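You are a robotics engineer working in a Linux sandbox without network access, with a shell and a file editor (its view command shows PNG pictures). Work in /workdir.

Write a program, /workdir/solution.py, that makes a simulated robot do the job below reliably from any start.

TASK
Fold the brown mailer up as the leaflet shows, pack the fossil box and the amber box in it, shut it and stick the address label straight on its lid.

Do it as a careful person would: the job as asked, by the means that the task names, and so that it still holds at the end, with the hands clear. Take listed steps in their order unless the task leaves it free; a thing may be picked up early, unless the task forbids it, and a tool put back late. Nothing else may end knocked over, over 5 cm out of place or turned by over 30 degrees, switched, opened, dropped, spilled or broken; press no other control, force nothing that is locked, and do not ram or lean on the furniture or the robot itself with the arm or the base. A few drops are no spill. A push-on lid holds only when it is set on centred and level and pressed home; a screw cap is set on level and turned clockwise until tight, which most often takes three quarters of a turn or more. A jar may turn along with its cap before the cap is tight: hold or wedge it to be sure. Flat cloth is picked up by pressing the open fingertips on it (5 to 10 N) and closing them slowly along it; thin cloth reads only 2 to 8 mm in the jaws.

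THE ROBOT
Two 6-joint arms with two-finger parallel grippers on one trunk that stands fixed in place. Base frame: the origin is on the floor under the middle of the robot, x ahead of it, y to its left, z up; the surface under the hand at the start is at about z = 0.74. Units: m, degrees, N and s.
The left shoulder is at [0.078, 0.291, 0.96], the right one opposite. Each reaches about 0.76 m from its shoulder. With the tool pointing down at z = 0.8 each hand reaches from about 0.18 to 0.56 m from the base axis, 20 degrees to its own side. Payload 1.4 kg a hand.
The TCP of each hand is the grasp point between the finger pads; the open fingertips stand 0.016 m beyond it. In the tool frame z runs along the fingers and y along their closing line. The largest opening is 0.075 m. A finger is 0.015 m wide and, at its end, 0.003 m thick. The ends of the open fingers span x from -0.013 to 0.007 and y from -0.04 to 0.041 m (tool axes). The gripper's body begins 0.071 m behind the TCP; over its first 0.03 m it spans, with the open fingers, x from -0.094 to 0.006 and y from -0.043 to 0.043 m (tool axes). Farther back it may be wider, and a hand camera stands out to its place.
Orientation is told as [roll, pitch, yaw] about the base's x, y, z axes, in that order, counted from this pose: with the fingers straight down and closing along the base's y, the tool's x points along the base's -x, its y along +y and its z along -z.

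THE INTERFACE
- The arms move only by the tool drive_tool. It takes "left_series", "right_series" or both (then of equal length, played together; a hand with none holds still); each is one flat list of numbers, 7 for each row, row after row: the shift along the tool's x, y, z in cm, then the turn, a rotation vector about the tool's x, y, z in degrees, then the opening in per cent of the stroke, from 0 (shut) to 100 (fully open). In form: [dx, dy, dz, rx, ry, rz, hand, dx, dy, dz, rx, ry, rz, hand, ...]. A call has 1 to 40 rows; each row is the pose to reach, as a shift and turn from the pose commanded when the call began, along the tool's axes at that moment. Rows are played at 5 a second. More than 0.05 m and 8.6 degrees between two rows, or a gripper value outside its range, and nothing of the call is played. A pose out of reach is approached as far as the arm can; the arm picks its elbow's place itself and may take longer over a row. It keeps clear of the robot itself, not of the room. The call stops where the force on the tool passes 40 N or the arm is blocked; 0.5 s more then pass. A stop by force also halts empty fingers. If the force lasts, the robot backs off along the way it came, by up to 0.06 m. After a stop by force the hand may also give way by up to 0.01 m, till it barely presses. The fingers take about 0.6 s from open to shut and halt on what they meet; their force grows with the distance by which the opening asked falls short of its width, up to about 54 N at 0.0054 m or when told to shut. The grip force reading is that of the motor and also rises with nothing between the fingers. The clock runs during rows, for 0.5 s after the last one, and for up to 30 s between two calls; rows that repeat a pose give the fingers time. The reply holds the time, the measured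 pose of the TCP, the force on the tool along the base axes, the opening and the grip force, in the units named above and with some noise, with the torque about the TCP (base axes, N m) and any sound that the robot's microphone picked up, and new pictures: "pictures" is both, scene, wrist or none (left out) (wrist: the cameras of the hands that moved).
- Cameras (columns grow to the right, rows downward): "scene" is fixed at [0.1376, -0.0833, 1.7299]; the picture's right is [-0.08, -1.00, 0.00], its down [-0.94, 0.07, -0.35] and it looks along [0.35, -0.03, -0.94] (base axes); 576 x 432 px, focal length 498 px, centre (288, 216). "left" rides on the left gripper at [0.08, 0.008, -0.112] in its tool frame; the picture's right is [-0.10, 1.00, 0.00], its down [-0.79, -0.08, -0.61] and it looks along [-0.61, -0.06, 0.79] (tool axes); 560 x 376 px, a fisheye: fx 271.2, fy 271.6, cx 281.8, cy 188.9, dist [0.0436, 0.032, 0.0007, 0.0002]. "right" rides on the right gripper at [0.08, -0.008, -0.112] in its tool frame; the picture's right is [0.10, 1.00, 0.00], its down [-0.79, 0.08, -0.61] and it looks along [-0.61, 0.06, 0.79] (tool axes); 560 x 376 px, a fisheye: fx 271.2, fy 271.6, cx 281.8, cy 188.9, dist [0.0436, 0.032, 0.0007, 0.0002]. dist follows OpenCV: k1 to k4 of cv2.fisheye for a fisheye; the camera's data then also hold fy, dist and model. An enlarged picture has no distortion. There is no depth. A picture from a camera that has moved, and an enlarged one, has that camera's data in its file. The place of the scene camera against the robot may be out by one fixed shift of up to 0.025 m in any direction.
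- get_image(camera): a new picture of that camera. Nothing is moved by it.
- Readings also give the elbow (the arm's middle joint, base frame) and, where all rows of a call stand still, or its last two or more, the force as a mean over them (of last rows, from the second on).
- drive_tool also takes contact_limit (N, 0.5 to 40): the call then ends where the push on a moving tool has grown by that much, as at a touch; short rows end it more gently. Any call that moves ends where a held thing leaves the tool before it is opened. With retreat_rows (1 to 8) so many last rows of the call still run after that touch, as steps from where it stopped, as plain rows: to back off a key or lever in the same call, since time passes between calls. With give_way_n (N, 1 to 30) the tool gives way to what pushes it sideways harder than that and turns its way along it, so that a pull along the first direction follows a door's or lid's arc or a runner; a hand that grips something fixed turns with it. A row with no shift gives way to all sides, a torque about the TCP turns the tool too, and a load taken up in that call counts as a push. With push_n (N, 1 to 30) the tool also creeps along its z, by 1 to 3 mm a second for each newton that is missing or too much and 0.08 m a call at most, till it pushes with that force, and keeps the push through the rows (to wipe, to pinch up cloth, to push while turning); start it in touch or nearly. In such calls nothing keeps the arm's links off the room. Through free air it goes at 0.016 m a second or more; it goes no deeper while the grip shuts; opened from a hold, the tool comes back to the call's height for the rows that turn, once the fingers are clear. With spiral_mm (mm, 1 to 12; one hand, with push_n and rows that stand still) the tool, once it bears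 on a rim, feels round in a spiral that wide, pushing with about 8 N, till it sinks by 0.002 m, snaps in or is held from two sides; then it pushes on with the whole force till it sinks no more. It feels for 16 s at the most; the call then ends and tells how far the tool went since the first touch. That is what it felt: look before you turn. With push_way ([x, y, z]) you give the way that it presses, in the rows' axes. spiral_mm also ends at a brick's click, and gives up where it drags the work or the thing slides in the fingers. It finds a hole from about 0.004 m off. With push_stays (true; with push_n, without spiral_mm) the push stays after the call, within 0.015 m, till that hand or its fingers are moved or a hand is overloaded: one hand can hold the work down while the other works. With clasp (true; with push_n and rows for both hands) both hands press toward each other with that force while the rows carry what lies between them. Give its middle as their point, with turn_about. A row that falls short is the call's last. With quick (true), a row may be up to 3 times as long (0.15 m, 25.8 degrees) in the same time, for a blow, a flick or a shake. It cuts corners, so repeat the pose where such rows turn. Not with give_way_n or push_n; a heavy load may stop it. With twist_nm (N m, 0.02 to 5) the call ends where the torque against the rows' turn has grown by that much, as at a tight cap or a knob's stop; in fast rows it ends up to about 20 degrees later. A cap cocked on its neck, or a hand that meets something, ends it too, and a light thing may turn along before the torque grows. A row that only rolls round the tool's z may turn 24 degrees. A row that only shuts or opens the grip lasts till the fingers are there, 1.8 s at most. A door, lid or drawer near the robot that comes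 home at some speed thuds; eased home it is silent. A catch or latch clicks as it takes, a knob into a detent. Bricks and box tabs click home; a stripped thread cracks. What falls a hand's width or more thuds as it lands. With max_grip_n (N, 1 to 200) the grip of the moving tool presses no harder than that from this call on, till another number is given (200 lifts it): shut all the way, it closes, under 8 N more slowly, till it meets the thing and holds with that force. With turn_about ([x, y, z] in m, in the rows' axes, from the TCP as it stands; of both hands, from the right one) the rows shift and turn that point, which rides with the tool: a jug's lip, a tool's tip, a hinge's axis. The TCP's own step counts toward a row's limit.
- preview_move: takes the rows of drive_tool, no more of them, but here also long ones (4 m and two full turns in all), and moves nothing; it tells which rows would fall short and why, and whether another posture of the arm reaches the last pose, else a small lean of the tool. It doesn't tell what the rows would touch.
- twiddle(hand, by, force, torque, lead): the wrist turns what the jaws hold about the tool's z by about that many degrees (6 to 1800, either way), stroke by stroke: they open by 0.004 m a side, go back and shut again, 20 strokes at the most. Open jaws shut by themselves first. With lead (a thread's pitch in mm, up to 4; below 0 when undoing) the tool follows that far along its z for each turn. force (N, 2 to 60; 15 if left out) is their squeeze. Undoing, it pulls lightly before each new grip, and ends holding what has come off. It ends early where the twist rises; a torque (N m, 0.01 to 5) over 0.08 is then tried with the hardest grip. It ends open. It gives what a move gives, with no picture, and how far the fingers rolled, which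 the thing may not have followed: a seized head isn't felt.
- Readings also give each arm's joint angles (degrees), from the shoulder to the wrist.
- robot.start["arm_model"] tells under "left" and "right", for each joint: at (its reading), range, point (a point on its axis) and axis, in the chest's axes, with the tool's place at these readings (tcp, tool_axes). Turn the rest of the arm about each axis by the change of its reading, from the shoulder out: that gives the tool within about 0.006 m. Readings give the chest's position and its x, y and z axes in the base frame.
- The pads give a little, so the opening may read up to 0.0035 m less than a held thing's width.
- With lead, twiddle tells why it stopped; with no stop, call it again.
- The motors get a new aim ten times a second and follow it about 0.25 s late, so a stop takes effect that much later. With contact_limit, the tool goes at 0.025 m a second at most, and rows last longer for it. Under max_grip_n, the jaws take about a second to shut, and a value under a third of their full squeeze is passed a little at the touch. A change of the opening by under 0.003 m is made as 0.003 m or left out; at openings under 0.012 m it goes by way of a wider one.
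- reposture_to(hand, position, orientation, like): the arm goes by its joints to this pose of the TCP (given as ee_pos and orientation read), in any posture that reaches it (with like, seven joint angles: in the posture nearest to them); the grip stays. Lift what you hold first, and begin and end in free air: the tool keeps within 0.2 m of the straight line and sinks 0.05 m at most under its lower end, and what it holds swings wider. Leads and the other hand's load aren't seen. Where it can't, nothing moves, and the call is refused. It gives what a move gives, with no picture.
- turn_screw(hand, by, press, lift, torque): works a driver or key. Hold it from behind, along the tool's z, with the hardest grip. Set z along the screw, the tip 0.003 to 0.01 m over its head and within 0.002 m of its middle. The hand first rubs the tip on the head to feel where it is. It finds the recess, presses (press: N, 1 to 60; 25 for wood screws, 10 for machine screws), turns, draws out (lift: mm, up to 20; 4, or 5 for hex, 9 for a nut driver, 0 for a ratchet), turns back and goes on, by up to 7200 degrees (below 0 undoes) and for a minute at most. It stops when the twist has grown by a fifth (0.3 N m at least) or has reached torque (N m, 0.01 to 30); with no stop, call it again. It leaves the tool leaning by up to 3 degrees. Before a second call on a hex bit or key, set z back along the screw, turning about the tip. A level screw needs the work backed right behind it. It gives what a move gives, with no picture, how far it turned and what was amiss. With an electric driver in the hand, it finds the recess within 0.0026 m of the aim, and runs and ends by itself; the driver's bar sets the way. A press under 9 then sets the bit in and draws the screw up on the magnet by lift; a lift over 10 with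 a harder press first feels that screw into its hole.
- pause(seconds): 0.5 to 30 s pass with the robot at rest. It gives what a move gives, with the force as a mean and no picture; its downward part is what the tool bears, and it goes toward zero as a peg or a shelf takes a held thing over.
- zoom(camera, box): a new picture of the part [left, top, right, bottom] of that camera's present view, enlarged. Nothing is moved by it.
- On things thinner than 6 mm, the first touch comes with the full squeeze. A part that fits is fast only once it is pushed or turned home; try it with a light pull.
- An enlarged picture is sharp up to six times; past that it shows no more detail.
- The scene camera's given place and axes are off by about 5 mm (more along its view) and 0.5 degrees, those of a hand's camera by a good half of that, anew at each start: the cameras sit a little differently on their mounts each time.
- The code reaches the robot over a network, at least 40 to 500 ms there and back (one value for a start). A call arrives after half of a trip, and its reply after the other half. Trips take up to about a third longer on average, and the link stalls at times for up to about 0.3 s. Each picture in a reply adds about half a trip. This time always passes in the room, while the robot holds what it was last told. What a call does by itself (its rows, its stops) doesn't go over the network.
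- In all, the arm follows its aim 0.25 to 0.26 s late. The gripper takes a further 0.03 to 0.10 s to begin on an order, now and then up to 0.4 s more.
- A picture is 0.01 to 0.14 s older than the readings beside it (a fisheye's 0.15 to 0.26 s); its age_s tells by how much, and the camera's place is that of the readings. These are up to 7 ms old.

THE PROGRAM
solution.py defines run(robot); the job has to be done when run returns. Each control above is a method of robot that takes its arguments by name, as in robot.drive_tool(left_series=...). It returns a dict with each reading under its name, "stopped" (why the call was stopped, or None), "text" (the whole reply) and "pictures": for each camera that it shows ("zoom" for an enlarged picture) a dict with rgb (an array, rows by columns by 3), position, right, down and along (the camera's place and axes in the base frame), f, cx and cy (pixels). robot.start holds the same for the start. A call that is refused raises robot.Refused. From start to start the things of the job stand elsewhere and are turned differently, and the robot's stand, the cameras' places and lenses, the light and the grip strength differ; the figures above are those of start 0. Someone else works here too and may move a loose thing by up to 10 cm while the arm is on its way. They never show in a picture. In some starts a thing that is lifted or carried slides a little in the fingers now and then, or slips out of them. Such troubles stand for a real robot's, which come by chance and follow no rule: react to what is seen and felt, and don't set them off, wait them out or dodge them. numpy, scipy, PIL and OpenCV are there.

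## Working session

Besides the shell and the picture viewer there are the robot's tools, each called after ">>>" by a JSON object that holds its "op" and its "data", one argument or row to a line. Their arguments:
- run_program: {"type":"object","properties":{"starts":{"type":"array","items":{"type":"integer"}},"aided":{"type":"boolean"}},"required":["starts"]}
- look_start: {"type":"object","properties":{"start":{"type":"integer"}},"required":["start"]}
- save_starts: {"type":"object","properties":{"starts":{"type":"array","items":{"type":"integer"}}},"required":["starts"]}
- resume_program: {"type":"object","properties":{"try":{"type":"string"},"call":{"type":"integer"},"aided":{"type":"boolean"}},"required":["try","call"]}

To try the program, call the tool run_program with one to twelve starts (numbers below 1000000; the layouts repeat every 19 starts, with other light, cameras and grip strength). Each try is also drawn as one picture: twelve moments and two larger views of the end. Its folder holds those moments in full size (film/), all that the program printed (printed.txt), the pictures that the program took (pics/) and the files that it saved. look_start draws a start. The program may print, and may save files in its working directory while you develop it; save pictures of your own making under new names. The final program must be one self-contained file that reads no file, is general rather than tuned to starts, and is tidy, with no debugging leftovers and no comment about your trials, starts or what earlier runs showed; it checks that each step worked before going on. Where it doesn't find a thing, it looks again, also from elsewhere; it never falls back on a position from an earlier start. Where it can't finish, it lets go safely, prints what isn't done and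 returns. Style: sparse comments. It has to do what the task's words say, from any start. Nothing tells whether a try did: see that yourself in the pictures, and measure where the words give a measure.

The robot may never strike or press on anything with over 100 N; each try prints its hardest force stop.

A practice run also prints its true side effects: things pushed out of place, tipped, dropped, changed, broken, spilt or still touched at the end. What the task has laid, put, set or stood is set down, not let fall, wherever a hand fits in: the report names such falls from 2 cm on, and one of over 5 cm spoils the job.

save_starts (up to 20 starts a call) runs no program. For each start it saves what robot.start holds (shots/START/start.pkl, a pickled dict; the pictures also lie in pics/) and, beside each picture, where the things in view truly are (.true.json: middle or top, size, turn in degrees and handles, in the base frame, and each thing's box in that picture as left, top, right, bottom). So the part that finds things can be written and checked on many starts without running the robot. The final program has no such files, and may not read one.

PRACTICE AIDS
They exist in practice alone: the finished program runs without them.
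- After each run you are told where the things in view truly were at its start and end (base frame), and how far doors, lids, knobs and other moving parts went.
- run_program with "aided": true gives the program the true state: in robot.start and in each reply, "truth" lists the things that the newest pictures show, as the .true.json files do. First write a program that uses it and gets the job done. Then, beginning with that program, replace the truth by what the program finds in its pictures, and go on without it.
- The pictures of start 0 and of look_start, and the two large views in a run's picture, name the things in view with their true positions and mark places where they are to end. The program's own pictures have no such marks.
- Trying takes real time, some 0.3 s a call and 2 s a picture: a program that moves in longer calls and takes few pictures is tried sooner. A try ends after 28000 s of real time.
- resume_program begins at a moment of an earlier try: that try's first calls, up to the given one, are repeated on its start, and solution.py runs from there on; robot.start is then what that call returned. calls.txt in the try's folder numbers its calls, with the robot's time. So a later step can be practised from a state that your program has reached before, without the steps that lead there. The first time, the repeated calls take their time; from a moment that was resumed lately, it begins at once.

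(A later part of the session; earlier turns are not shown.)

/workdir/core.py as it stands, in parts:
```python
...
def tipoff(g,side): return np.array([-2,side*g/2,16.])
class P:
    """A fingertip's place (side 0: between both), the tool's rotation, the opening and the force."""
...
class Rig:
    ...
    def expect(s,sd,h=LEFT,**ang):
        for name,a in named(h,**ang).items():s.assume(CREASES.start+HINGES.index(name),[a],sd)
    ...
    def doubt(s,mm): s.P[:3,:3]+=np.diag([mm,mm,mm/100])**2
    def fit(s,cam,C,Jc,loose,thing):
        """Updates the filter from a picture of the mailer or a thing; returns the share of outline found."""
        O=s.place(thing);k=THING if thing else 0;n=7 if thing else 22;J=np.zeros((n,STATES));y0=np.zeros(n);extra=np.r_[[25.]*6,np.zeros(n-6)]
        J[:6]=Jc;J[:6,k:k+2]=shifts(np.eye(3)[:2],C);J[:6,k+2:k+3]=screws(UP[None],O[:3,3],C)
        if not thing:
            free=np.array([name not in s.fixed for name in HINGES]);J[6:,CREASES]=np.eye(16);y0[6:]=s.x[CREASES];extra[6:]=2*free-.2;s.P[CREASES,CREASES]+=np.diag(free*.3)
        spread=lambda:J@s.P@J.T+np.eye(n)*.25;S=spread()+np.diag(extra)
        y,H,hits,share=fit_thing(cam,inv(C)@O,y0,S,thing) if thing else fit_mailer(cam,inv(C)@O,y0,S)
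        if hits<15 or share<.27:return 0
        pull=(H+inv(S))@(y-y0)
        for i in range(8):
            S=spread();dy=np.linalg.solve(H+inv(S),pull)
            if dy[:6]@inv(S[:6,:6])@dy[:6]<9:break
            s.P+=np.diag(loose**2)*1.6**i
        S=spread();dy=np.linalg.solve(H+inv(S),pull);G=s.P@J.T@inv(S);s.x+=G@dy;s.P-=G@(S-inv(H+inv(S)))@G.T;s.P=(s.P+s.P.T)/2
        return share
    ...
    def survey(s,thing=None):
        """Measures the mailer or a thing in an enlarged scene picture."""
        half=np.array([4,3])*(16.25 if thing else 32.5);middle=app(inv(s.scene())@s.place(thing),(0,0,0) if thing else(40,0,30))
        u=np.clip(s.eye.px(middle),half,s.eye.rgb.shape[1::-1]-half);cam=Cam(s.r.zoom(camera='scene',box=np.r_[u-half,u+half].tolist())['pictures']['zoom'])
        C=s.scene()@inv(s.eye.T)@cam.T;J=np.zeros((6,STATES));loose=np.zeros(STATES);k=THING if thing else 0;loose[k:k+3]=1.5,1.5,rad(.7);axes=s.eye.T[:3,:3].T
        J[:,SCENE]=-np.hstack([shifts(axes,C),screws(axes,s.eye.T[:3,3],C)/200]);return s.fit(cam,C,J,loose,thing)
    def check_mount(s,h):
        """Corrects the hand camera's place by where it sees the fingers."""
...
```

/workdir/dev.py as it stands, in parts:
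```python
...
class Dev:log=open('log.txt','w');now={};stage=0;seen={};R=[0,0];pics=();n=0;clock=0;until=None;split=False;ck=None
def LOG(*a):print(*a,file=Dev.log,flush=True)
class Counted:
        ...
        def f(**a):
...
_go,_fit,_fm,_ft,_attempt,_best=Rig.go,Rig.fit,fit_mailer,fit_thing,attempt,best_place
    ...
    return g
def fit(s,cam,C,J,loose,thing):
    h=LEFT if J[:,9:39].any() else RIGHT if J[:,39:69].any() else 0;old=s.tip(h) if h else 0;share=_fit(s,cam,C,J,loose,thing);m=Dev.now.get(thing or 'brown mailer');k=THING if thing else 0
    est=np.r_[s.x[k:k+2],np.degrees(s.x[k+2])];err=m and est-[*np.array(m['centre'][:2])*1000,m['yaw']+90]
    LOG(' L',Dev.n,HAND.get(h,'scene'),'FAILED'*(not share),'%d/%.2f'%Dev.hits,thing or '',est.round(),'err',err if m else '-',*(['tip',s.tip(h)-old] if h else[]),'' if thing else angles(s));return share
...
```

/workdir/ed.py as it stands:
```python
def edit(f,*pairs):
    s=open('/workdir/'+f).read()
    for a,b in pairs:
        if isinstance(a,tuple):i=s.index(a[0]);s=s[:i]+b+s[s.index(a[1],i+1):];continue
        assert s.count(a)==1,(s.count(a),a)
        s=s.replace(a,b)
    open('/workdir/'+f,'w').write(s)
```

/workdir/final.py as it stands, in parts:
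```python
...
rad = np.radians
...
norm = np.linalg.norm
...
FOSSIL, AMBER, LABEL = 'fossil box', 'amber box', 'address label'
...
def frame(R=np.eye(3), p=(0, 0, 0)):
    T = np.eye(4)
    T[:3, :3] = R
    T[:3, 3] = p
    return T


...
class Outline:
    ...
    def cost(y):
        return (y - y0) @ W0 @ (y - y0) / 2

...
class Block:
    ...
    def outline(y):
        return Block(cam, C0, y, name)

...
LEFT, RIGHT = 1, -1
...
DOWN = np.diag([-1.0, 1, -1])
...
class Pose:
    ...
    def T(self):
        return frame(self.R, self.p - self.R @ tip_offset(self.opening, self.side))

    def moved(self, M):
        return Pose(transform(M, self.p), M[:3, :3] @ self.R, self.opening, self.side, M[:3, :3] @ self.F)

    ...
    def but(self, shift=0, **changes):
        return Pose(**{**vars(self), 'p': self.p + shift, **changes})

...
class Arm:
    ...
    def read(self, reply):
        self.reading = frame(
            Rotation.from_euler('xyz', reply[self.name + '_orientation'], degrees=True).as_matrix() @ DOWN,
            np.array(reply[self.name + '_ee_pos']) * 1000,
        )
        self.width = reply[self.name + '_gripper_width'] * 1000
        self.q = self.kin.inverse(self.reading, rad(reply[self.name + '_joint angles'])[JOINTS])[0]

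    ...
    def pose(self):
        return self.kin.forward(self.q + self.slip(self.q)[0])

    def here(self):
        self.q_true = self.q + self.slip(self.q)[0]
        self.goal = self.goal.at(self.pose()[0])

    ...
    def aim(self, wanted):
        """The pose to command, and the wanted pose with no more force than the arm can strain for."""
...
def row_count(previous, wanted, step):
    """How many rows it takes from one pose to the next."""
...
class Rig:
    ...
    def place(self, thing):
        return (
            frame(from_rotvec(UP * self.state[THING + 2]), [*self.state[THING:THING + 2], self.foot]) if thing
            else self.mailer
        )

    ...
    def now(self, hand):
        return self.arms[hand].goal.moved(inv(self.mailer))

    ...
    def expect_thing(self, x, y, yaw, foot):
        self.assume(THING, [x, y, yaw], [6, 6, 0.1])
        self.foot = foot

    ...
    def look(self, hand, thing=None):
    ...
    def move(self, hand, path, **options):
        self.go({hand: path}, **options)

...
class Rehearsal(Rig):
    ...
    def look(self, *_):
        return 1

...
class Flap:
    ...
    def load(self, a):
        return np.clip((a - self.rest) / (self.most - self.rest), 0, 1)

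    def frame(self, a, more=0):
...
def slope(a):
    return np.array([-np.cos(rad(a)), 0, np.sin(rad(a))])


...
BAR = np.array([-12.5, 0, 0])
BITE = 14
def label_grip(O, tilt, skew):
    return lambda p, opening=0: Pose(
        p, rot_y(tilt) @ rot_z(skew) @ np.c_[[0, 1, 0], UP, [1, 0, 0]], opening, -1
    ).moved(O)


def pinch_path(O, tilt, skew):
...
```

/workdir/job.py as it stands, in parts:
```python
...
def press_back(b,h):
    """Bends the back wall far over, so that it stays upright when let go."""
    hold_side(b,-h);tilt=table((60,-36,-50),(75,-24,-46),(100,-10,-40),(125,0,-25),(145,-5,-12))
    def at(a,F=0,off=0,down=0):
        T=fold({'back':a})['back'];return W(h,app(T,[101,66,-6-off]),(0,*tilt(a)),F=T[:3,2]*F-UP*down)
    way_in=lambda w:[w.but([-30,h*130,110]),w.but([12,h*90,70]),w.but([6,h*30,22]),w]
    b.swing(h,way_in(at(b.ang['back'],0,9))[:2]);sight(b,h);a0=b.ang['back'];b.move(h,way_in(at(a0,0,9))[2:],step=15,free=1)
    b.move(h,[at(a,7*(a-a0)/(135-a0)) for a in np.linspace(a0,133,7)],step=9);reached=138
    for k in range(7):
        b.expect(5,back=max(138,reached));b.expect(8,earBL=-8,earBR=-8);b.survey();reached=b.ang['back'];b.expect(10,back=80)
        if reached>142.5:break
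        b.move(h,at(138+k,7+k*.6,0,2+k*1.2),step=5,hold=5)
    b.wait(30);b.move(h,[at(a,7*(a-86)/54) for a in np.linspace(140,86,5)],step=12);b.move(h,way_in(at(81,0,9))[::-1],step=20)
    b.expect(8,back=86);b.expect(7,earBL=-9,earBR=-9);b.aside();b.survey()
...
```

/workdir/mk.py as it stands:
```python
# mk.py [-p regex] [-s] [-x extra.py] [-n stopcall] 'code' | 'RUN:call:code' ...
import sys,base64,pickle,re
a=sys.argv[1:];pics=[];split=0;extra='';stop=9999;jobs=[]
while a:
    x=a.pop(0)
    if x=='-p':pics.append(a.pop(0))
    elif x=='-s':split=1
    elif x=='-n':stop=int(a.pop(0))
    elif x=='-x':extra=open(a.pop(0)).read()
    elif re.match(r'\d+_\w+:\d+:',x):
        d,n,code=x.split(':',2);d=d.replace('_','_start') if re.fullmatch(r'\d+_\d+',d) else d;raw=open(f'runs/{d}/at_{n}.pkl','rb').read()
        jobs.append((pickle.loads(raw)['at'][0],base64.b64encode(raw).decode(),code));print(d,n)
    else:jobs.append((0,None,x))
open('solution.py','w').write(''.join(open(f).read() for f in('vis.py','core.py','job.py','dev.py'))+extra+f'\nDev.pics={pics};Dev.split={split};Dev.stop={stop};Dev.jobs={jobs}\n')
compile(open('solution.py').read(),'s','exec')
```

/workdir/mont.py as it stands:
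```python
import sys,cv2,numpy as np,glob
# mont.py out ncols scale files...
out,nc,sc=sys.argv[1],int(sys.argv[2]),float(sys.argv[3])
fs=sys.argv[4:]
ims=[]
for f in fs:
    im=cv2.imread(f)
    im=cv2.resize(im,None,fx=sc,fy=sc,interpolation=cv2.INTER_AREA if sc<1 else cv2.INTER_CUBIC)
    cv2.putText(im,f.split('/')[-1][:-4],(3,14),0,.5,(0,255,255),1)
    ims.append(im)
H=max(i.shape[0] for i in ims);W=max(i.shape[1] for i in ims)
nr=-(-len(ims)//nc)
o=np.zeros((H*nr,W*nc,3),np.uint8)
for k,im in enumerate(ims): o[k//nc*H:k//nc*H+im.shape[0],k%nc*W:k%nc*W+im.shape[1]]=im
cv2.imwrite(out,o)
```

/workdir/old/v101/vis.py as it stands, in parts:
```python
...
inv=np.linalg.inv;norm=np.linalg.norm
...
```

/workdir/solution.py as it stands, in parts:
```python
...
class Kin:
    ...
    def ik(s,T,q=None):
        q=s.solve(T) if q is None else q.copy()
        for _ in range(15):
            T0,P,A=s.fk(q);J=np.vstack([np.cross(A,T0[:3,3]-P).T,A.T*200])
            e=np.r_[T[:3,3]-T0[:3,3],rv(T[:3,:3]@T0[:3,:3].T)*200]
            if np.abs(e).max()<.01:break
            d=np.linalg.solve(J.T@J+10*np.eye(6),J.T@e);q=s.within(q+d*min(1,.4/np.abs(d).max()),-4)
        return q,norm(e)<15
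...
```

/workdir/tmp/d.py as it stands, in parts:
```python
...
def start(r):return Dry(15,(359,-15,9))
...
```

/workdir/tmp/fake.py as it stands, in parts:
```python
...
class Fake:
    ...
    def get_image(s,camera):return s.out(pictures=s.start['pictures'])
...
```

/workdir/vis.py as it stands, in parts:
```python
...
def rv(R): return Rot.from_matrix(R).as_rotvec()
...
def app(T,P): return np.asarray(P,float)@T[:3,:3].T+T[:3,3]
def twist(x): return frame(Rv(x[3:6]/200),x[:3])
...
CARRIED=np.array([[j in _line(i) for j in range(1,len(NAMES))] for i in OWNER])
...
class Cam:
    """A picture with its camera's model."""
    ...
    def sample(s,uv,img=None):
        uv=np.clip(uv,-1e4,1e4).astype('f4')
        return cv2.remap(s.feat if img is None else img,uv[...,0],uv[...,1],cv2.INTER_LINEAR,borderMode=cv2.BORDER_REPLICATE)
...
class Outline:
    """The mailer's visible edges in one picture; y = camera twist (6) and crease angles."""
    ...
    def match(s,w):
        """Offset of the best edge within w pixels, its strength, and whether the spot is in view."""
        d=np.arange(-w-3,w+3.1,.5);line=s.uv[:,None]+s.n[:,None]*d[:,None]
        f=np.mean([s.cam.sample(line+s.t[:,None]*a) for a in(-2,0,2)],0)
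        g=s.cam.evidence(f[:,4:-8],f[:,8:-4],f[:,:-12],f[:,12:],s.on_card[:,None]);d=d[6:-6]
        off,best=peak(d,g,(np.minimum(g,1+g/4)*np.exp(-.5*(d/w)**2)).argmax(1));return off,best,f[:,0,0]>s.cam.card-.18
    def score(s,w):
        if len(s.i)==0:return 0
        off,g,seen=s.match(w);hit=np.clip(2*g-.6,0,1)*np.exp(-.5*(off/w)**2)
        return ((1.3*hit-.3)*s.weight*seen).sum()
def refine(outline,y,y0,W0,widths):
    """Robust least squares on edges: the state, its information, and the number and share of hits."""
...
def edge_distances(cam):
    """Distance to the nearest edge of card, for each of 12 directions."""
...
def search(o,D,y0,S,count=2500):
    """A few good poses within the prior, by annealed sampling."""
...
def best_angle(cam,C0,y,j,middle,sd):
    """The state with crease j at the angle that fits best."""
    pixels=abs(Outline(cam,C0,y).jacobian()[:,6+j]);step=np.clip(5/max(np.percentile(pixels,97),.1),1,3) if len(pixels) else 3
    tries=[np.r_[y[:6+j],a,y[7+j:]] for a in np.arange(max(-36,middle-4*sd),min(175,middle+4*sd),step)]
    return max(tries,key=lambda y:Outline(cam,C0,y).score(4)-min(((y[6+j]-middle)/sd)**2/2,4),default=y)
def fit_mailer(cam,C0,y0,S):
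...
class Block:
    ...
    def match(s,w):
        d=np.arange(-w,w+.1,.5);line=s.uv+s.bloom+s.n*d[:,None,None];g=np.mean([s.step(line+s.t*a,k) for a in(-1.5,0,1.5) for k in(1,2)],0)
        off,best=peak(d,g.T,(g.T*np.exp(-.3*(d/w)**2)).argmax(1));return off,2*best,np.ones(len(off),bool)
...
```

View /workdir/tmp/a.png

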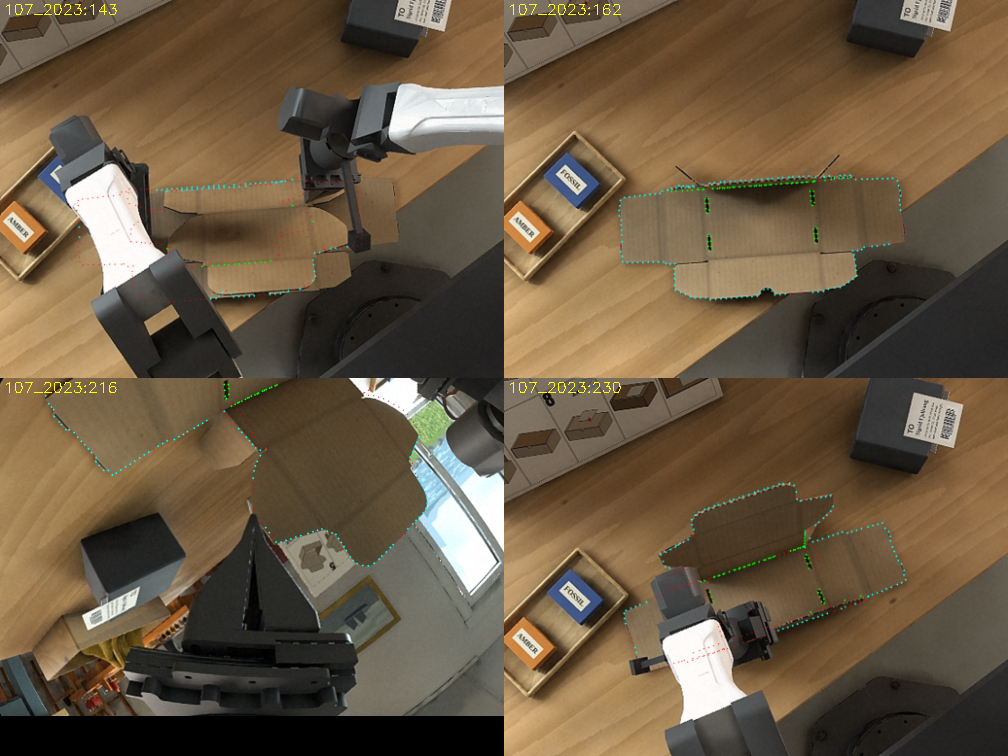

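```bash
cd /workdir && sed -n '128,178p' vis.py | cut -c1-300; cat > tmp/d1.py <<'E'
import pickle
exec(open('vis.py').read())
np.set_printoptions(precision=1,suppress=True,linewidth=200)
raw,C0,y0,S,y,t=pickle.load(open('runs/107_start2023/fit_143.pkl','rb'));cam=Cam(raw)
print(y0,np.sqrt(np.diag(S)),y,sep='\n')
W0=inv(S);sd=np.sqrt(np.diag(S));cost=lambda y:(y-y0)@W0@(y-y0)/2
o=Outline(cam,C0,y0);inner=cam.sample((o.uv-o.n*12)[None])[0,:,0];inner=inner[inner>.2]
cam.card=np.percentile(inner,35);firm=~(CARRIED&(sd[6:]>4)).any(1);o=Outline(cam,C0,y0,firm)
unsure=np.r_[[False]*6,sd[6:]>4];outline=partial(Outline,cam,C0,use=firm)
for rep in range(6):
    starts=[y0]+list(search(o,edge_distances(cam),y0,S))
    fits=[refine(outline,np.where(unsure,y0,y),y0,W0,(6,4,3))[0] for y in starts]
    print([(f[:2].round(),round(outline(f).score(2)),round(cost(f))) for f in fits])
E
python3 tmp/d1.py
```

```text
        r=norm(m,axis=-1,keepdims=True)+1e-9;t=r.copy();k=s.k
        for _ in range(8):u=t*t;t=r/(1+u*(k[0]+u*(k[1]+u*(k[2]+u*k[3]))))
        return np.concatenate([m/r*np.sin(t),np.cos(t)],-1)
    def sample(s,uv,img=None):
        uv=np.clip(uv,-1e4,1e4).astype('f4')
        return cv2.remap(s.feat if img is None else img,uv[...,0],uv[...,1],cv2.INTER_LINEAR,borderMode=cv2.BORDER_REPLICATE)
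    def inside(s,uv,m=2):
        h,w=s.rgb.shape[:2];return (uv[...,0]>m)&(uv[...,0]<w-1-m)&(uv[...,1]>m)&(uv[...,1]<h-1-m)
def peak(offsets,values,k):
    """Each row's peak at index k, between the samples: its offset and its height (0 at the row's end)."""
    m=np.clip(k,1,len(offsets)-2);a,b,c=(values[np.arange(len(k)),m+j] for j in(-1,0,1))
    return offsets[m]+.5*np.clip(.5*(a-c)/np.minimum(a-2*b+c,-1e-6),-1,1),b*(k==m)
class Outline:
    """The mailer's visible edges in one picture; y = camera twist (6) and crease angles."""
    def __init__(s,cam,C0,y,use=True):
        C=twist(y)@C0;eye=inv(C)[:3,3];T=fold(dict(zip(HINGES,y[6:])));TT=np.array([T[n] for n in NAMES]);A=TT[OWNER];up=A[:,:3,2]
        P=A[:,:3,0]*EDGES[:,1:2]+A[:,:3,1]*EDGES[:,2:3]+up*CARD/2+A[:,:3,3];n=A[:,:3,0]*EDGES[:,3:4]+A[:,:3,1]*EDGES[:,4:5]
        view=unit(eye-P);facing=np.sign(dot(view,up));bend=np.clip(np.r_[0,y[6:]][CREASE],0,110)[:,None]
        hollow=(bend>20)&(facing>0);side=np.where((dot(view,n)>0)&~hollow&~SLOT[:,None],-facing,facing)
        P=P+CARD/2*(side*up-hollow*n*np.tan(rad(bend/2)));t=np.cross(n,up);out=np.cross(t,view)
        ok=use&(norm(out,axis=1)>.3)&cam.inside(cam.px(app(C,P)),6)&(app(C,P)[:,2]>20)&((CREASE==0)|(bend[:,0]>20))
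        out=unit(out)*np.sign(dot(out,n+side*up*~hollow));i=np.flatnonzero(ok)
        spacing=norm(cam.px(app(C,P[i]+t[i]*2.5))-cam.px(app(C,P[i])),axis=1);i=i[np.diff(np.cumsum(np.minimum(spacing/6,1))//1,prepend=0)>0];dist=norm(P[i]-eye,axis=1)
        depth,who=cast(T,eye,np.stack([P[i],P[i]+out[i]*2.5])-eye,np.stack([OWNER[i],0*i-1]))
        level=(abs(dot(TT[who[1],:3,2],up[i]))[:,0]>.9)&((depth[1]-1)*dist<15)
        keep=(depth[0]>1-3/dist)&((who[1]<0)|~level|SLOT[i]);i=i[keep];s.on_card=(who[1][keep]>=0)|SLOT[i];s.weight=np.where(s.on_card&~SLOT[i],.6,1);s.i=i;s.cam=cam
        Pc=app(C,P[i]);s.uv=cam.px(Pc);s.t=unit(cam.px(app(C,P[i]+t[i]*.5))-s.uv);s.n=s.t[:,::-1]*[1,-1]
        s.n*=np.sign(dot(cam.px(app(C,P[i]+out[i]*.5))-s.uv,s.n));s.P=P[i];s.Pc=Pc;s.C=C;s.T=T
        s.weight/=np.maximum(1-cdist(s.uv,s.uv)/6,0).sum(1)
    def jacobian(s,n=None):
        n=s.n if n is None else n;G=np.hstack([dot(s.cam.px(s.Pc+e*.01)-s.uv,n)/.01 for e in np.eye(3)]);cols=[]
        for name in HINGES:
            _,ax,at,_=PANELS[name];pivot=np.array([0,0,CARD/2]);pivot[ax]=at
            axis=s.T[name][:3,1-ax]*np.sign(at)*(2*ax-1)*rad(1)
            cols.append(dot(G@s.C[:3,:3],np.cross(axis,s.P-app(s.T[name],pivot))))
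        return np.hstack([G,np.cross(s.Pc,G)/200,np.hstack(cols)*CARRIED[s.i]])
    def match(s,w):
        """Offset of the best edge within w pixels, its strength, and whether the spot is in view."""
        d=np.arange(-w-3,w+3.1,.5);line=s.uv[:,None]+s.n[:,None]*d[:,None]
        f=np.mean([s.cam.sample(line+s.t[:,None]*a) for a in(-2,0,2)],0)
        g=s.cam.evidence(f[:,4:-8],f[:,8:-4],f[:,:-12],f[:,12:],s.on_card[:,None]);d=d[6:-6]
        off,best=peak(d,g,(np.minimum(g,1+g/4)*np.exp(-.5*(d/w)**2)).argmax(1));return off,best,f[:,0,0]>s.cam.card-.18
    def score(s,w):
        if len(s.i)==0:return 0
        off,g,seen=s.match(w);hit=np.clip(2*g-.6,0,1)*np.exp(-.5*(off/w)**2)
        return ((1.3*hit-.3)*s.weight*seen).sum()
def refine(outline,y,y0,W0,widths):
    """Robust least squares on edges: the state, its information, and the number and share of hits."""
    for w in widths:
        o=outline(y)
        if len(o.i)<10:return y,0*W0,0,0
[  0.    0.    0.    0.    0.    0.   15.2 138.   -0.9  -0.1   1.2  -8.    1.1   0.1  -0.2   0.6   0.   -8.    0.2   0.2   0.2   0.7]
[6.3 7.  5.1 5.1 5.1 5.  1.9 5.2 1.8 1.9 2.  8.1 2.  1.9 3.1 3.  2.1 8.1 1.7 1.9 3.1 3.1]
[ -1.7  -0.9   0.8  -1.   -9.    2.4  15.3 127.7  -1.8  -0.4   1.2  -7.8   1.1   0.1  -0.2   0.6  -0.   -7.1   0.2   0.2   0.2   0.7]
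[(array([-0., -0.]), 39, 0), (array([-2.,  0.]), 44, 2), (array([-2.,  0.]), 43, 2), (array([-2.,  0.]), 43, 2), (array([-2.,  0.]), 42, 2)]
[(array([-0., -0.]), 39, 0), (array([-2.,  0.]), 42, 2), (array([-2.,  0.]), 43, 2), (array([-2.,  0.]), 36, 2), (array([-2.,  0.]), 42, 2)]
[(array([-0., -0.]), 39, 0), (array([-2.,  0.]), 42, 2), (array([-2.,  0.]), 40, 2), (array([-2.,  0.]), 43, 2), (array([-2.,  0.]), 43, 2)]
[(array([-0., -0.]), 39, 0), (array([-1.,  0.]), 35, 1), (array([-2.,  0.]), 42, 2), (array([-1.,  0.]), 36, 1), (array([-2.,  0.]), 41, 2)]
[(array([-0., -0.]), 39, 0), (array([-2.,  0.]), 43, 2), (array([-2.,  0.]), 42, 2), (array([-2.,  0.]), 38, 2), (array([-2.,  0.]), 43, 2)]
[(array([-0., -0.]), 39, 0), (array([-2.,  0.]), 44, 2), (array([-2.,  0.]), 43, 2), (array([-2.,  0.]), 43, 2), (array([-2.,  0.]), 43, 2)]
```

```bash
cd /workdir && cat ed.py && python3 - <<'E'
from ed import edit
edit('core.py','def fit(s,cam,C,Jc,loose,thing):','def fit(s,cam,C,Jc,loose,thing,sway=5):')
edit('core.py','extra=np.r_[[25.]*6,np.zeros(n-6)]','extra=np.r_[[5.]*3,[sway]*3,np.zeros(n-6)]**2')
edit('core.py',"return s.fit(cam,C,J,loose,thing)\n    def check_mount","return s.fit(cam,C,J,loose,thing,1.2 if s.holding else 5)\n    def check_mount")
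edit('job.py',"for k in range(7):\n        b.expect(5,back=max(138,reached))","for k in range(4):\n        b.expect(5,back=max(138+2.5*k,reached))")
edit('vis.py','np.arange(max(-36,middle-4*sd)','np.arange(max(-54,middle-4*sd)')
edit('dev.py','def fit(s,cam,C,J,loose,thing):','def fit(s,cam,C,J,loose,thing,*a):')
edit('dev.py','share=_fit(s,cam,C,J,loose,thing)','share=_fit(s,cam,C,J,loose,thing,*a)')
E
cat > tmp/d2.py <<'E'
import pickle,glob,re,sys
from multiprocessing import Pool
exec(open('vis.py').read())
np.set_printoptions(precision=1,suppress=True,linewidth=200)
todo=[]
for f in sorted(glob.glob('runs/10[147]*/log.txt'))+glob.glob('runs/*229/log.txt'):
    who=''
    for l in open(f):
        k=re.match(r'\s+\d+ (\S+)',l)
        if k:who=k[1]
        m=re.match(r' L (\d+) scene (FAILED)? ?(\d+)/([\d.]+)  \[',l)
        if m and re.match('press_back|carry|bear|turn_ear|let_down|flick|nudge|lift_side|shut|lock',who):todo.append((f[:-7]+f'fit_{int(m[1]):03d}.pkl',who,float(m[4])))
def one(a):
    f,who,sh=a
    try:raw,C0,y0,S,y,t=pickle.load(open(f,'rb'))
    except Exception:return
    S=S.copy();S[[3,4,5],[3,4,5]]-=25-1.44
    z,H,hits,share=fit_mailer(Cam(raw),C0,y0,S)
    d=lambda a,b:norm((twist(a)@C0)[:2,3]-(twist(b)@C0)[:2,3])
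    return f[5:-4],who,sh,round(share,2),round(d(y,y0)),round(d(z,y0)),round(d(y,z))
if __name__=='__main__':
    with Pool(4) as p:R=[r for r in p.map(one,todo) if r]
    print(len(R))
    for r in R:
        if r[-1]>2 or abs(r[2]-r[3])>.08:print(*r)
E
nproc; time OMP_NUM_THREADS=1 OPENBLAS_NUM_THREADS=1 timeout 550 python3 tmp/d2.py
```

```text
def edit(f,*pairs):
    s=open('/workdir/'+f).read()
    for a,b in pairs:
        if isinstance(a,tuple):i=s.index(a[0]);s=s[:i]+b+s[s.index(a[1],i+1):];continue
        assert s.count(a)==1,(s.count(a),a)
        s=s.replace(a,b)
    open('/workdir/'+f,'w').write(s)
2
687
101_start240/fit_141 press_back<loud 0.66 0.57 2 2 1
101_start240/fit_143 press_back<loud 0.47 0.63 1 2 2
101_start240/fit_302 turn_ear<back_ear 0.85 0.46 4 4 2
101_start245/fit_291 turn_ear<back_ear 0.72 0.49 4 6 2
101_start246/fit_382 turn_ear<fold_wing 0.68 0.54 2 2 0
101_start247/fit_128 press_back<loud 0.6 0.74 2 1 1
101_start247/fit_274 turn_ear<back_ear 0.75 0.63 3 4 1
101_start247/fit_329 carry<settle 0.72 0.51 6 3 3
101_start248/fit_108 press_back<loud 0.85 0.76 0 1 1
101_start249/fit_413 turn_ear<fold_wing 0.56 0.46 6 7 2
101_start249/fit_445 turn_ear<fold_wing 0.55 0.44 4 5 2
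101_start253/fit_281 turn_ear<back_ear 0.78 0.62 4 5 1
101_start253/fit_414 bear<take_front 0.49 0.62 1 1 2
101_start254/fit_284 turn_ear<back_ear 0.78 0.66 2 3 1
101_start256/fit_399 turn_ear<fold_wing 0.6 0.46 6 7 2
101_start256/fit_437 turn_ear<fold_wing 0.68 0.58 10 11 1
101_start257/fit_263 turn_ear<back_ear 0.79 0.69 3 4 1
104_start1007/fit_271 turn_ear<back_ear 0.76 0.56 6 6 1
107_start2023/fit_143 press_back<loud 0.46 0.65 52 1 52
107_start2023/fit_151 press_back<loud 0.36 0.23 46 3 45
107_start2023/fit_153 press_back<loud 0.26 0.36 3 3 1
097_start229/fit_485 shut<step 0.34 0.25 23 23 1
097_start229/fit_499 shut<step 0.38 0.29 24 23 0
097_start229/fit_511 shut<step 0.36 0.28 24 3 21
097_start229/fit_523 shut<step 0.3 0.24 23 3 20
094_start229/fit_440 bear<take_front 0.55 0.52 4 1 4
094_start229/fit_451 turn_ear<fold_wing 0.57 0.48 3 4 1
096_start229/fit_483 shut<loud 0.39 0.28 58 29 30
096_start229/fit_503 shut<loud 0.4 0.35 47 39 8Traceback (most recent call last):
  File "<stdin>", line 2, in <module>
  File "/workdir/ed.py", line 3, in edit
    for a,b in pairs:
        ^^^
ValueError: too many values to unpack (expected 2)

real	5m6.275s
user	9m18.735s
sys	0m38.335s
```

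```bash
cd /workdir && python3 - <<'E'
from ed import edit
edit('core.py',('def fit(s,cam,C,Jc,loose,thing):','def fit(s,cam,C,Jc,loose,thing,sway=5):'),
('extra=np.r_[[25.]*6,np.zeros(n-6)]','extra=np.r_[5,5,5,sway,sway,5,np.zeros(n-6)]**2'),
("return s.fit(cam,C,J,loose,thing)\n    def check_mount","return s.fit(cam,C,J,loose,thing,1.5 if s.holding else 5)\n    def check_mount"))
edit('job.py',("for k in range(7):\n        b.expect(5,back=max(138,reached))","for k in range(4):\n        b.expect(5,back=max(138+2.5*k,reached))"))
edit('vis.py',('np.arange(max(-36,middle-4*sd)','np.arange(max(-54,middle-4*sd)'))
edit('dev.py',('def fit(s,cam,C,J,loose,thing):','def fit(s,cam,C,J,loose,thing,*a):'),('share=_fit(s,cam,C,J,loose,thing)','share=_fit(s,cam,C,J,loose,thing,*a)'))
E
sed -i 's/S\[\[3,4,5\],\[3,4,5\]\]-=25-1.44/S[[3,4],[3,4]]-=25-2.25/' tmp/d2.py; time OMP_NUM_THREADS=1 OPENBLAS_NUM_THREADS=1 timeout 570 python3 tmp/d2.py
```

```text
687
101_start249/fit_413 turn_ear<fold_wing 0.56 0.47 6 7 2
101_start253/fit_414 bear<take_front 0.49 0.64 1 1 2
107_start2023/fit_143 press_back<loud 0.46 0.65 52 1 52
107_start2023/fit_145 press_back<loud 0.17 0.31 2 6 5
107_start2023/fit_151 press_back<loud 0.36 0.24 46 3 44
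097_start229/fit_497 shut<step 0.25 0.26 2 24 23
097_start229/fit_511 shut<step 0.36 0.23 24 3 21
094_start229/fit_440 bear<take_front 0.55 0.52 4 1 4
096_start229/fit_483 shut<loud 0.39 0.32 58 29 29
096_start229/fit_503 shut<loud 0.4 0.41 47 44 3
real	4m14.930s
user	7m45.774s
sys	0m29.526s
```

```bash
cd /workdir
cat > tmp/x105.py <<'E'
def wake(b,robot):
    """rebuild the arm state from a reading in another try"""
    for h,a in b.A.items():
        a.read(robot.start);a.goal=P([0,0,0],DOWN,min(a.w,75),-1 if h==RIGHT else 0);a.here();a.cmd=a.Tr
    b.holding={};b.carrying=set();b.skew=0;b.expect_thing(502-6,-253+4,rad(40),815)
def show(b,tag):
    r=b.r.get_image(camera='right');t={x['name']:x for x in r['truth']} if isinstance(r.get('truth'),list) else Dev.now
    LOG(tag,[(k,v['centre'],v.get('yaw')) for k,v in Dev.now.items() if 'label' in k])
def probe(b,tilt=30,d=(0,0,0)):
    wake(b,b.r);a=b.A[RIGHT];LOG(b.r.start['text'])
    b.look(RIGHT,LABEL);b.look(RIGHT,LABEL);O=b.place(LABEL)
    LOG('tip in label frame',app(inv(O),app(a.pose()[0],tipoff(a.w,-1))),'wanted',BAR+25*slope(0)-BITE*slope(tilt),'rot',np.degrees(rv(label_grip(O,tilt,0)([0,0,0]).R.T@a.pose()[0][:3,:3])))
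    return O
def pinch(b,tilt=30,d=(0,0,0)):
    O=probe(b,tilt);a=b.A[RIGHT];a.here();a.goal=a.goal.but(g=60)
    path=pinch_path(inv(b.M)@O@frame(p=d),tilt,0)
    b.move(RIGHT,path[3:-4],step=4,hold=3,max_grip_n=200,pictures='wrist');LOG('w',a.w);show(b,'pinched')
    b.move(RIGHT,path[-4:],step=10,pictures='wrist');show(b,'peeled')
E
python3 mk.py -x tmp/x105.py '107_2023:162:pinch(b)'
```

```text
107_start2023 162
```

>>> {"op": "resume_program", "data": {
  "try": "105_start2023",
  "call": 470,
  "aided": true
}}

```text
start 2023: the program ran to its end; ended at 1417 s after 7 calls; force stops 0; side effects: swap label is still touched; picture: runs/108_start2023/film.png
truly, at the start (base frame, m): brown mailer middle [0.462, 0.128, 0.741], turned -85.0 degrees; fossil box middle [0.604, 0.326, 0.753], turned -169.0 degrees; brown mailer inside top [0.466, 0.129, 0.743], turned -85.0 degrees; amber box middle [0.586, 0.42, 0.753], turned -169.0 degrees; address label middle [0.502, -0.253, 0.815], turned -50.0 degrees; brown mailer right front ear middle [0.388, 0.016, 0.741], turned to -0.0 degrees (shut 90.0, open 0.0); brown mailer front wall middle [0.379, 0.122, 0.741], turned to 0.0 degrees (shut 90.0, open 0.0); brown mailer right wall top middle [0.474, -0.019, 0.741], turned to 0.0 degrees (shut 90.0, open 0.0); brown mailer right inner wall middle [0.476, -0.052, 0.741], turned to 0.0 degrees (shut 90.0, open 0.0); brown mailer right outer wall middle [0.471, 0.013, 0.741], turned to -0.0 degrees (shut 90.0, open 0.0); brown mailer left inner wall middle [0.447, 0.308, 0.741], turned to 0.0 degrees (shut 90.0, open 0.0); label feeder middle [0.537, -0.224, 0.777], turned -50.0 degrees; brown mailer right back ear middle [0.552, 0.029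, 0.741], turned to 0.0 degrees (shut 90.0, open 0.0); brown mailer left front ear middle [0.371, 0.228, 0.741], turned to -0.0 degrees (shut 90.0, open 0.0); brown mailer left wall top middle [0.45, 0.276, 0.741], turned to 0.0 degrees (shut 90.0, open 0.0); brown mailer back wall middle [0.545, 0.135, 0.741], turned to -0.0 degrees (shut 90.0, open 0.0)
truly, at the end (base frame, m): brown mailer middle [0.427, 0.05, 0.741], turned -60.0 degrees; brown mailer inside top [0.43, 0.052, 0.743], turned -60.0 degrees; amber box middle [0.415, 0.079, 0.751], turned -150.0 degrees; address label middle [0.503, -0.25, 0.909], turned -50.0 degrees; label feeder middle [0.537, -0.225, 0.777], turned -50.0 degrees; brown mailer right wall top middle [0.468, -0.021, 0.801], turned to 81.5 degrees (shut 90.0, open 0.0); brown mailer right front ear middle [0.441, -0.036, 0.77], turned to 89.8 degrees (shut 90.0, open 0.0); brown mailer right outer wall middle [0.469, -0.024, 0.771], turned to 89.6 degrees (shut 90.0, open 0.0); brown mailer right inner wall middle [0.466, -0.018, 0.773], turned to 97.7 degrees (shut 90.0, open 0.0); brown mailer right lid wing middle [0.463, -0.012, 0.777], turned to 94.6 degrees (shut 90.0, open 0.0); brown mailer right back ear middle [0.493, -0.006, 0.769], turned to 90.0 degrees (shut 90.0, open 0.0); yellow t-shirt middle [0.706, -0.475, 0.785], its own corners (two of the hem, then the upper outer ends) [[0.704, -0.538, 0.747], [0.701, -0.486, 0.746], [0.802, -0.419, 0.746], [0.623, -0.524, 0.746]], the middle of its top edge [0.73, -0.422, 0.761], 16% lying open; brown mailer front wall middle [0.38, 0.024, 0.771], turned to 89.3 degrees (shut 90.0, open 0.0); brown mailer tuck flap middle [0.382, 0.025, 0.77], turned to 88.4 degrees (shut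 90.0, open 0.0); washing trug middle [0.71, -0.477, 0.775], turned -90.0 degrees; brown mailer lid middle [0.427, 0.051, 0.798], turned to 91.2 degrees (shut 90.0, open 0.0)
truly, parts that move: brown mailer right front ear turns from 90 (shut) to 0 (open) degrees: -0 at the start, -1.4 to 153.5 on the way, 89.8 at the end; brown mailer front wall turns from 90 (shut) to 0 (open) degrees: 0 at the start, 0 to 95.8 on the way, 89.3 at the end; brown mailer right wall top turns from 90 (shut) to 0 (open) degrees: 0 at the start, 0 to 98.9 on the way, 81.5 at the end; brown mailer right inner wall turns from 90 (shut) to 0 (open) degrees: 0 at the start, -3.2 to 108.8 on the way, 97.7 at the end; brown mailer right outer wall turns from 90 (shut) to 0 (open) degrees: -0 at the start, -0 to 90.5 on the way, 89.6 at the end; brown mailer left inner wall turns from 90 (shut) to 0 (open) degrees: 0 at the start, -2.7 to 113.7 on the way, 98.6 at the end; brown mailer right back ear turns from 90 (shut) to 0 (open) degrees: 0 at the start, -27.8 to 158.1 on the way, 90 at the end; brown mailer left front ear turns from 90 (shut) to 0 (open) degrees: -0 at the start, -0 to 147 on the way, 89.5 at the end
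```

```bash
cd /workdir; grep -v "^truth\|^left_\|^chest" runs/108_start2023/log.txt | cut -c1-260; ls runs/108_start2023/pics
```

```text
taken
 L 163 right  89/0.98 address label [ 493. -241.   40.] err [-9.3 11.6  0.5] tip [ 0.4 -1.6  0.3] 
 L 164 right  87/0.96 address label [ 493. -241.   40.] err [-9.3 12.1  0.4] tip [-0.5  0.1  0.1] 
tip in label frame [-27.5  -1.3  -5.4] wanted [-25.4   0.   -7. ] rot [-0.9  0.1  0.3]
* 165 MOVED address label [4. 2. 5.]
   165 pinch<<module> r [ 281. -291.   80.] err [ 6.2  2.3 -1.2] F [-2.3 -3.9  2.4] w 0.1
w 0.1
pinched [('address label', [0.506, -0.251, 0.822], -49.0), ('label feeder', [0.537, -0.225, 0.777], -50.0)]
* 167 MOVED address label [-3.  1. 87.]
   167 pinch<<module> r [ 282. -286.  176.] err [ 3.   1.6 -1.9] F [-1.5 -2.6  1.5] w 0.1
peeled [('address label', [0.503, -0.25, 0.909], -50.0), ('label feeder', [0.537, -0.225, 0.777], -50.0)]
* ALL DONE 168 1416.4
* truth topR=82 earFR=90 outerR=90 innerR=98 wingR=95 earBR=90 front=89 tuck=88 lid=91
528_right.json
528_right.png
529_right.json
529_right.png
530_right.json
530_right.png
531_right.json
531_right.png
532_right.json
532_right.png
533_right.json
533_right.png
534_right.json
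534_right.png
535_scene.json
535_scene.png
```

```bash
cd /workdir && python3 - <<'E'
s=open('tmp/x105.py').read()
s=s[:s.index('def pinch')]+'''def pinch(b,tilt=30,d=(0,0,0),looks=0):
    O=probe(b,tilt);a=b.A[RIGHT];a.here();a.goal=a.goal.but(g=60)
    path=pinch_path(inv(b.M)@O@frame(p=d),tilt,0)
    q1,q2=(a.K.ik(w.moved(b.M).T())[0] for w in path[1:3]);a.dir=np.clip((q2-q1)/rad(.1),-1,1);a.here();a.cmd=a.aim(a.goal)[0]
    tip=lambda:app(inv(O),app(a.pose()[0],tipoff(a.w,-1)))
    LOG('rows',[row_count(v,w,4) for v,w in zip([b.now(RIGHT)]+path[3:-4],path[3:-4])])
    try:b.move(RIGHT,path[3:-4],step=4,hold=3,max_grip_n=200,pictures='wrist')
    finally:LOG('w',a.w,'tip',tip(),'wanted',BAR+11*slope(tilt));show(b,'pinched')
    b.move(RIGHT,path[-4:],step=10,pictures='wrist');show(b,'peeled')
'''
open('tmp/x105.py','w').write(s)
E
python3 mk.py -x tmp/x105.py '107_2023:162:pinch(b)'
```

```text
107_start2023 162
```

>>> {"op": "resume_program", "data": {
  "try": "105_start2023",
  "call": 470,
  "aided": true
}}

```text
start 2023: the program ran to its end; ended at 1417 s after 7 calls; force stops 0; side effects: swap label is still touched; picture: runs/109_start2023/film.png
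truly, at the start (base frame, m): brown mailer middle [0.462, 0.128, 0.741], turned -85.0 degrees; fossil box middle [0.604, 0.326, 0.753], turned -169.0 degrees; brown mailer inside top [0.466, 0.129, 0.743], turned -85.0 degrees; amber box middle [0.586, 0.42, 0.753], turned -169.0 degrees; address label middle [0.502, -0.253, 0.815], turned -50.0 degrees; brown mailer right front ear middle [0.388, 0.016, 0.741], turned to -0.0 degrees (shut 90.0, open 0.0); brown mailer front wall middle [0.379, 0.122, 0.741], turned to 0.0 degrees (shut 90.0, open 0.0); brown mailer right wall top middle [0.474, -0.019, 0.741], turned to 0.0 degrees (shut 90.0, open 0.0); brown mailer right inner wall middle [0.476, -0.052, 0.741], turned to 0.0 degrees (shut 90.0, open 0.0); brown mailer right outer wall middle [0.471, 0.013, 0.741], turned to -0.0 degrees (shut 90.0, open 0.0); brown mailer left inner wall middle [0.447, 0.308, 0.741], turned to 0.0 degrees (shut 90.0, open 0.0); label feeder middle [0.537, -0.224, 0.777], turned -50.0 degrees; brown mailer right back ear middle [0.552, 0.029, 0.741], turned to 0.0 degrees (shut 90.0, open 0.0); brown mailer left front ear middle [0.371, 0.228, 0.741], turned to -0.0 degrees (shut 90.0, open 0.0); brown mailer left wall top middle [0.45, 0.276, 0.741], turned to 0.0 degrees (shut 90.0, open 0.0); brown mailer back wall middle [0.545, 0.135, 0.741], turned to -0.0 degrees (shut 90.0, open 0.0)
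truly, at the end (base frame, m): brown mailer middle [0.427, 0.05, 0.741], turned -60.0 degrees; brown mailer inside top [0.43, 0.052, 0.743], turned -60.0 degrees; address label middle [0.506, -0.252, 0.909], turned -51.0 degrees; label feeder middle [0.537, -0.224, 0.777], turned -50.0 degrees; brown mailer right wall top middle [0.468, -0.021, 0.801], turned to 81.5 degrees (shut 90.0, open 0.0); brown mailer right front ear middle [0.441, -0.036, 0.77], turned to 89.8 degrees (shut 90.0, open 0.0); brown mailer right outer wall middle [0.469, -0.024, 0.771], turned to 89.6 degrees (shut 90.0, open 0.0); brown mailer right inner wall middle [0.466, -0.018, 0.773], turned to 97.7 degrees (shut 90.0, open 0.0); brown mailer right lid wing middle [0.463, -0.012, 0.777], turned to 94.6 degrees (shut 90.0, open 0.0); yellow t-shirt middle [0.706, -0.475, 0.785], its own corners (two of the hem, then the upper outer ends) [[0.704, -0.538, 0.747], [0.701, -0.486, 0.746], [0.802, -0.419, 0.746], [0.623, -0.524, 0.746]], the middle of its top edge [0.73, -0.422, 0.761], 16% lying open; brown mailer front wall middle [0.38, 0.024, 0.771], turned to 89.3 degrees (shut 90.0, open 0.0); brown mailer lid middle [0.427, 0.051, 0.798], turned to 91.2 degrees (shut 90.0, open 0.0); washing trug middle [0.71, -0.477, 0.775], turned -90.0 degrees; brown mailer back wall middle [0.473, 0.077, 0.771], turned to 91.1 degrees (shut 90.0, open 0.0); brown mailer left lid wing middle [0.391, 0.114, 0.777], turned to 93.5 degrees (shut 90.0, open 0.0); brown mailer left wall top middle [0.386, 0.122, 0.801], turned to 80.6 degrees (shut 90.0, open 0.0)
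truly, parts that move: brown mailer right front ear turns from 90 (shut) to 0 (open) degrees: -0 at the start, -0 to 89.8 on the way, 89.8 at the end; brown mailer front wall turns from 90 (shut) to 0 (open) degrees: 0 at the start, 0 to 89.3 on the way, 89.3 at the end; brown mailer right wall top turns from 90 (shut) to 0 (open) degrees: 0 at the start, 0 to 81.5 on the way, 81.5 at the end; brown mailer right inner wall turns from 90 (shut) to 0 (open) degrees: 0 at the start, 0 to 97.7 on the way, 97.7 at the end; brown mailer right outer wall turns from 90 (shut) to 0 (open) degrees: -0 at the start, -0 to 89.6 on the way, 89.6 at the end; brown mailer left inner wall turns from 90 (shut) to 0 (open) degrees: 0 at the start, 0 to 0 on the way, 0 at the end; brown mailer right back ear turns from 90 (shut) to 0 (open) degrees: 0 at the start, 0 to 0 on the way, 0 at the end; brown mailer left front ear turns from 90 (shut) to 0 (open) degrees: -0 at the start, -0 to -0 on the way, -0 at the end
```

```bash
cd /workdir; d=$(ls -d runs/*_start2023 | tail -1); echo $d; grep -v "^truth\|^left_\|^chest" $d/log.txt | cut -c1-220; python3 mont.py tmp/a.png 2 1 $d/pics/530_right.png $d/pics/532_right.png
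```

```text
runs/109_start2023
taken
 L 163 right  87/0.96 address label [ 493. -241.   41.] err [-9.2 11.5  0.6] tip [ 0.4 -1.6  0.3] 
 L 164 right  86/0.95 address label [ 493. -241.   40.] err [-9.2 12.   0.4] tip [-0.4  0.1  0.1] 
tip in label frame [-27.3  -1.4  -5.5] wanted [-25.4   0.   -7. ] rot [-0.9  0.   0.3]
rows [2, 2, 2, 1, 1, 1, 1, 1, 1]
* 165 MOVED address label [6. 0. 5.]
   165 pinch<<module> r [ 281. -291.   80.] err [ 1.9 -1.2  0.6] F [-0.1  0.8 -0.4] w 0.1
w 0.1 tip [-22.5  -2.2   6.1] wanted [-22.    0.    5.5]
pinched [('address label', [0.508, -0.253, 0.822], -52.0), ('label feeder', [0.537, -0.224, 0.777], -50.0)]
* 167 MOVED address label [-2.  1. 86.]
   167 pinch<<module> r [ 282. -286.  176.] err [-0.1 -0.8  0.3] F [ 0.3  0.8 -0.4] w 0.1
peeled [('address label', [0.506, -0.252, 0.908], -51.0), ('label feeder', [0.537, -0.224, 0.777], -50.0)]
* ALL DONE 168 1416.6
* truth topR=82 earFR=90 outerR=90 innerR=98 wingR=95 front=89 lid=91 back=91 wingL=94 topL=81
```

```bash
cd /workdir; ls runs/109_start2023/pics | tr '\n' ' '
```

```text
529_right.json 529_right.png 530_right.json 530_right.png 531_right.json 531_right.png 532_right.json 532_right.png 533_right.json 533_right.png 534_right.json 534_right.png 535_right.json 535_right.png 536_scene.json 536_scene.png 
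```

View /workdir/tmp/a.png

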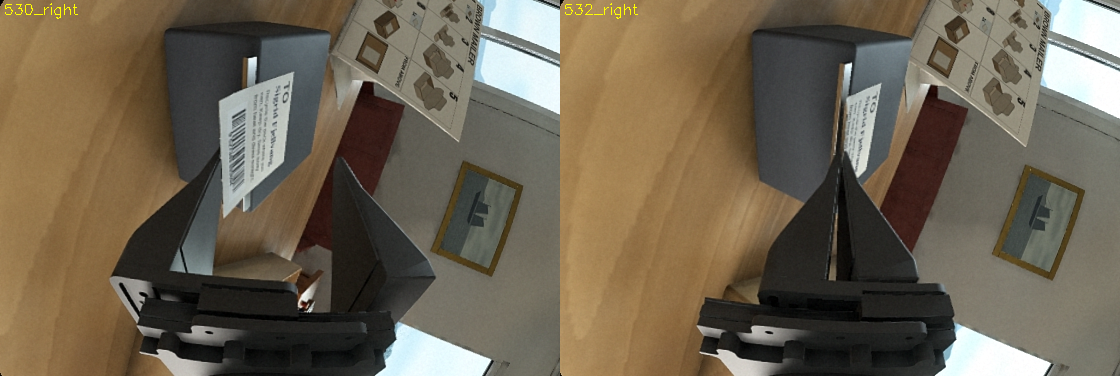

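```bash
cd /workdir && cat >> tmp/x105.py <<'E'
def late(n):
    global numbers
    old=numbers
    def new(start,rows):
        out=np.reshape(old(start,rows),(-1,7))
        if np.ptp(out[:,6])>50:out[:,6]=np.r_[[out[0,6]]*n,out[:-n,6]]
        return out.ravel().tolist()
    numbers=new
E
python3 mk.py -x tmp/x105.py '107_2023:162:late(2);pinch(b,d=(2,0,0))'
```

```text
107_start2023 162
```

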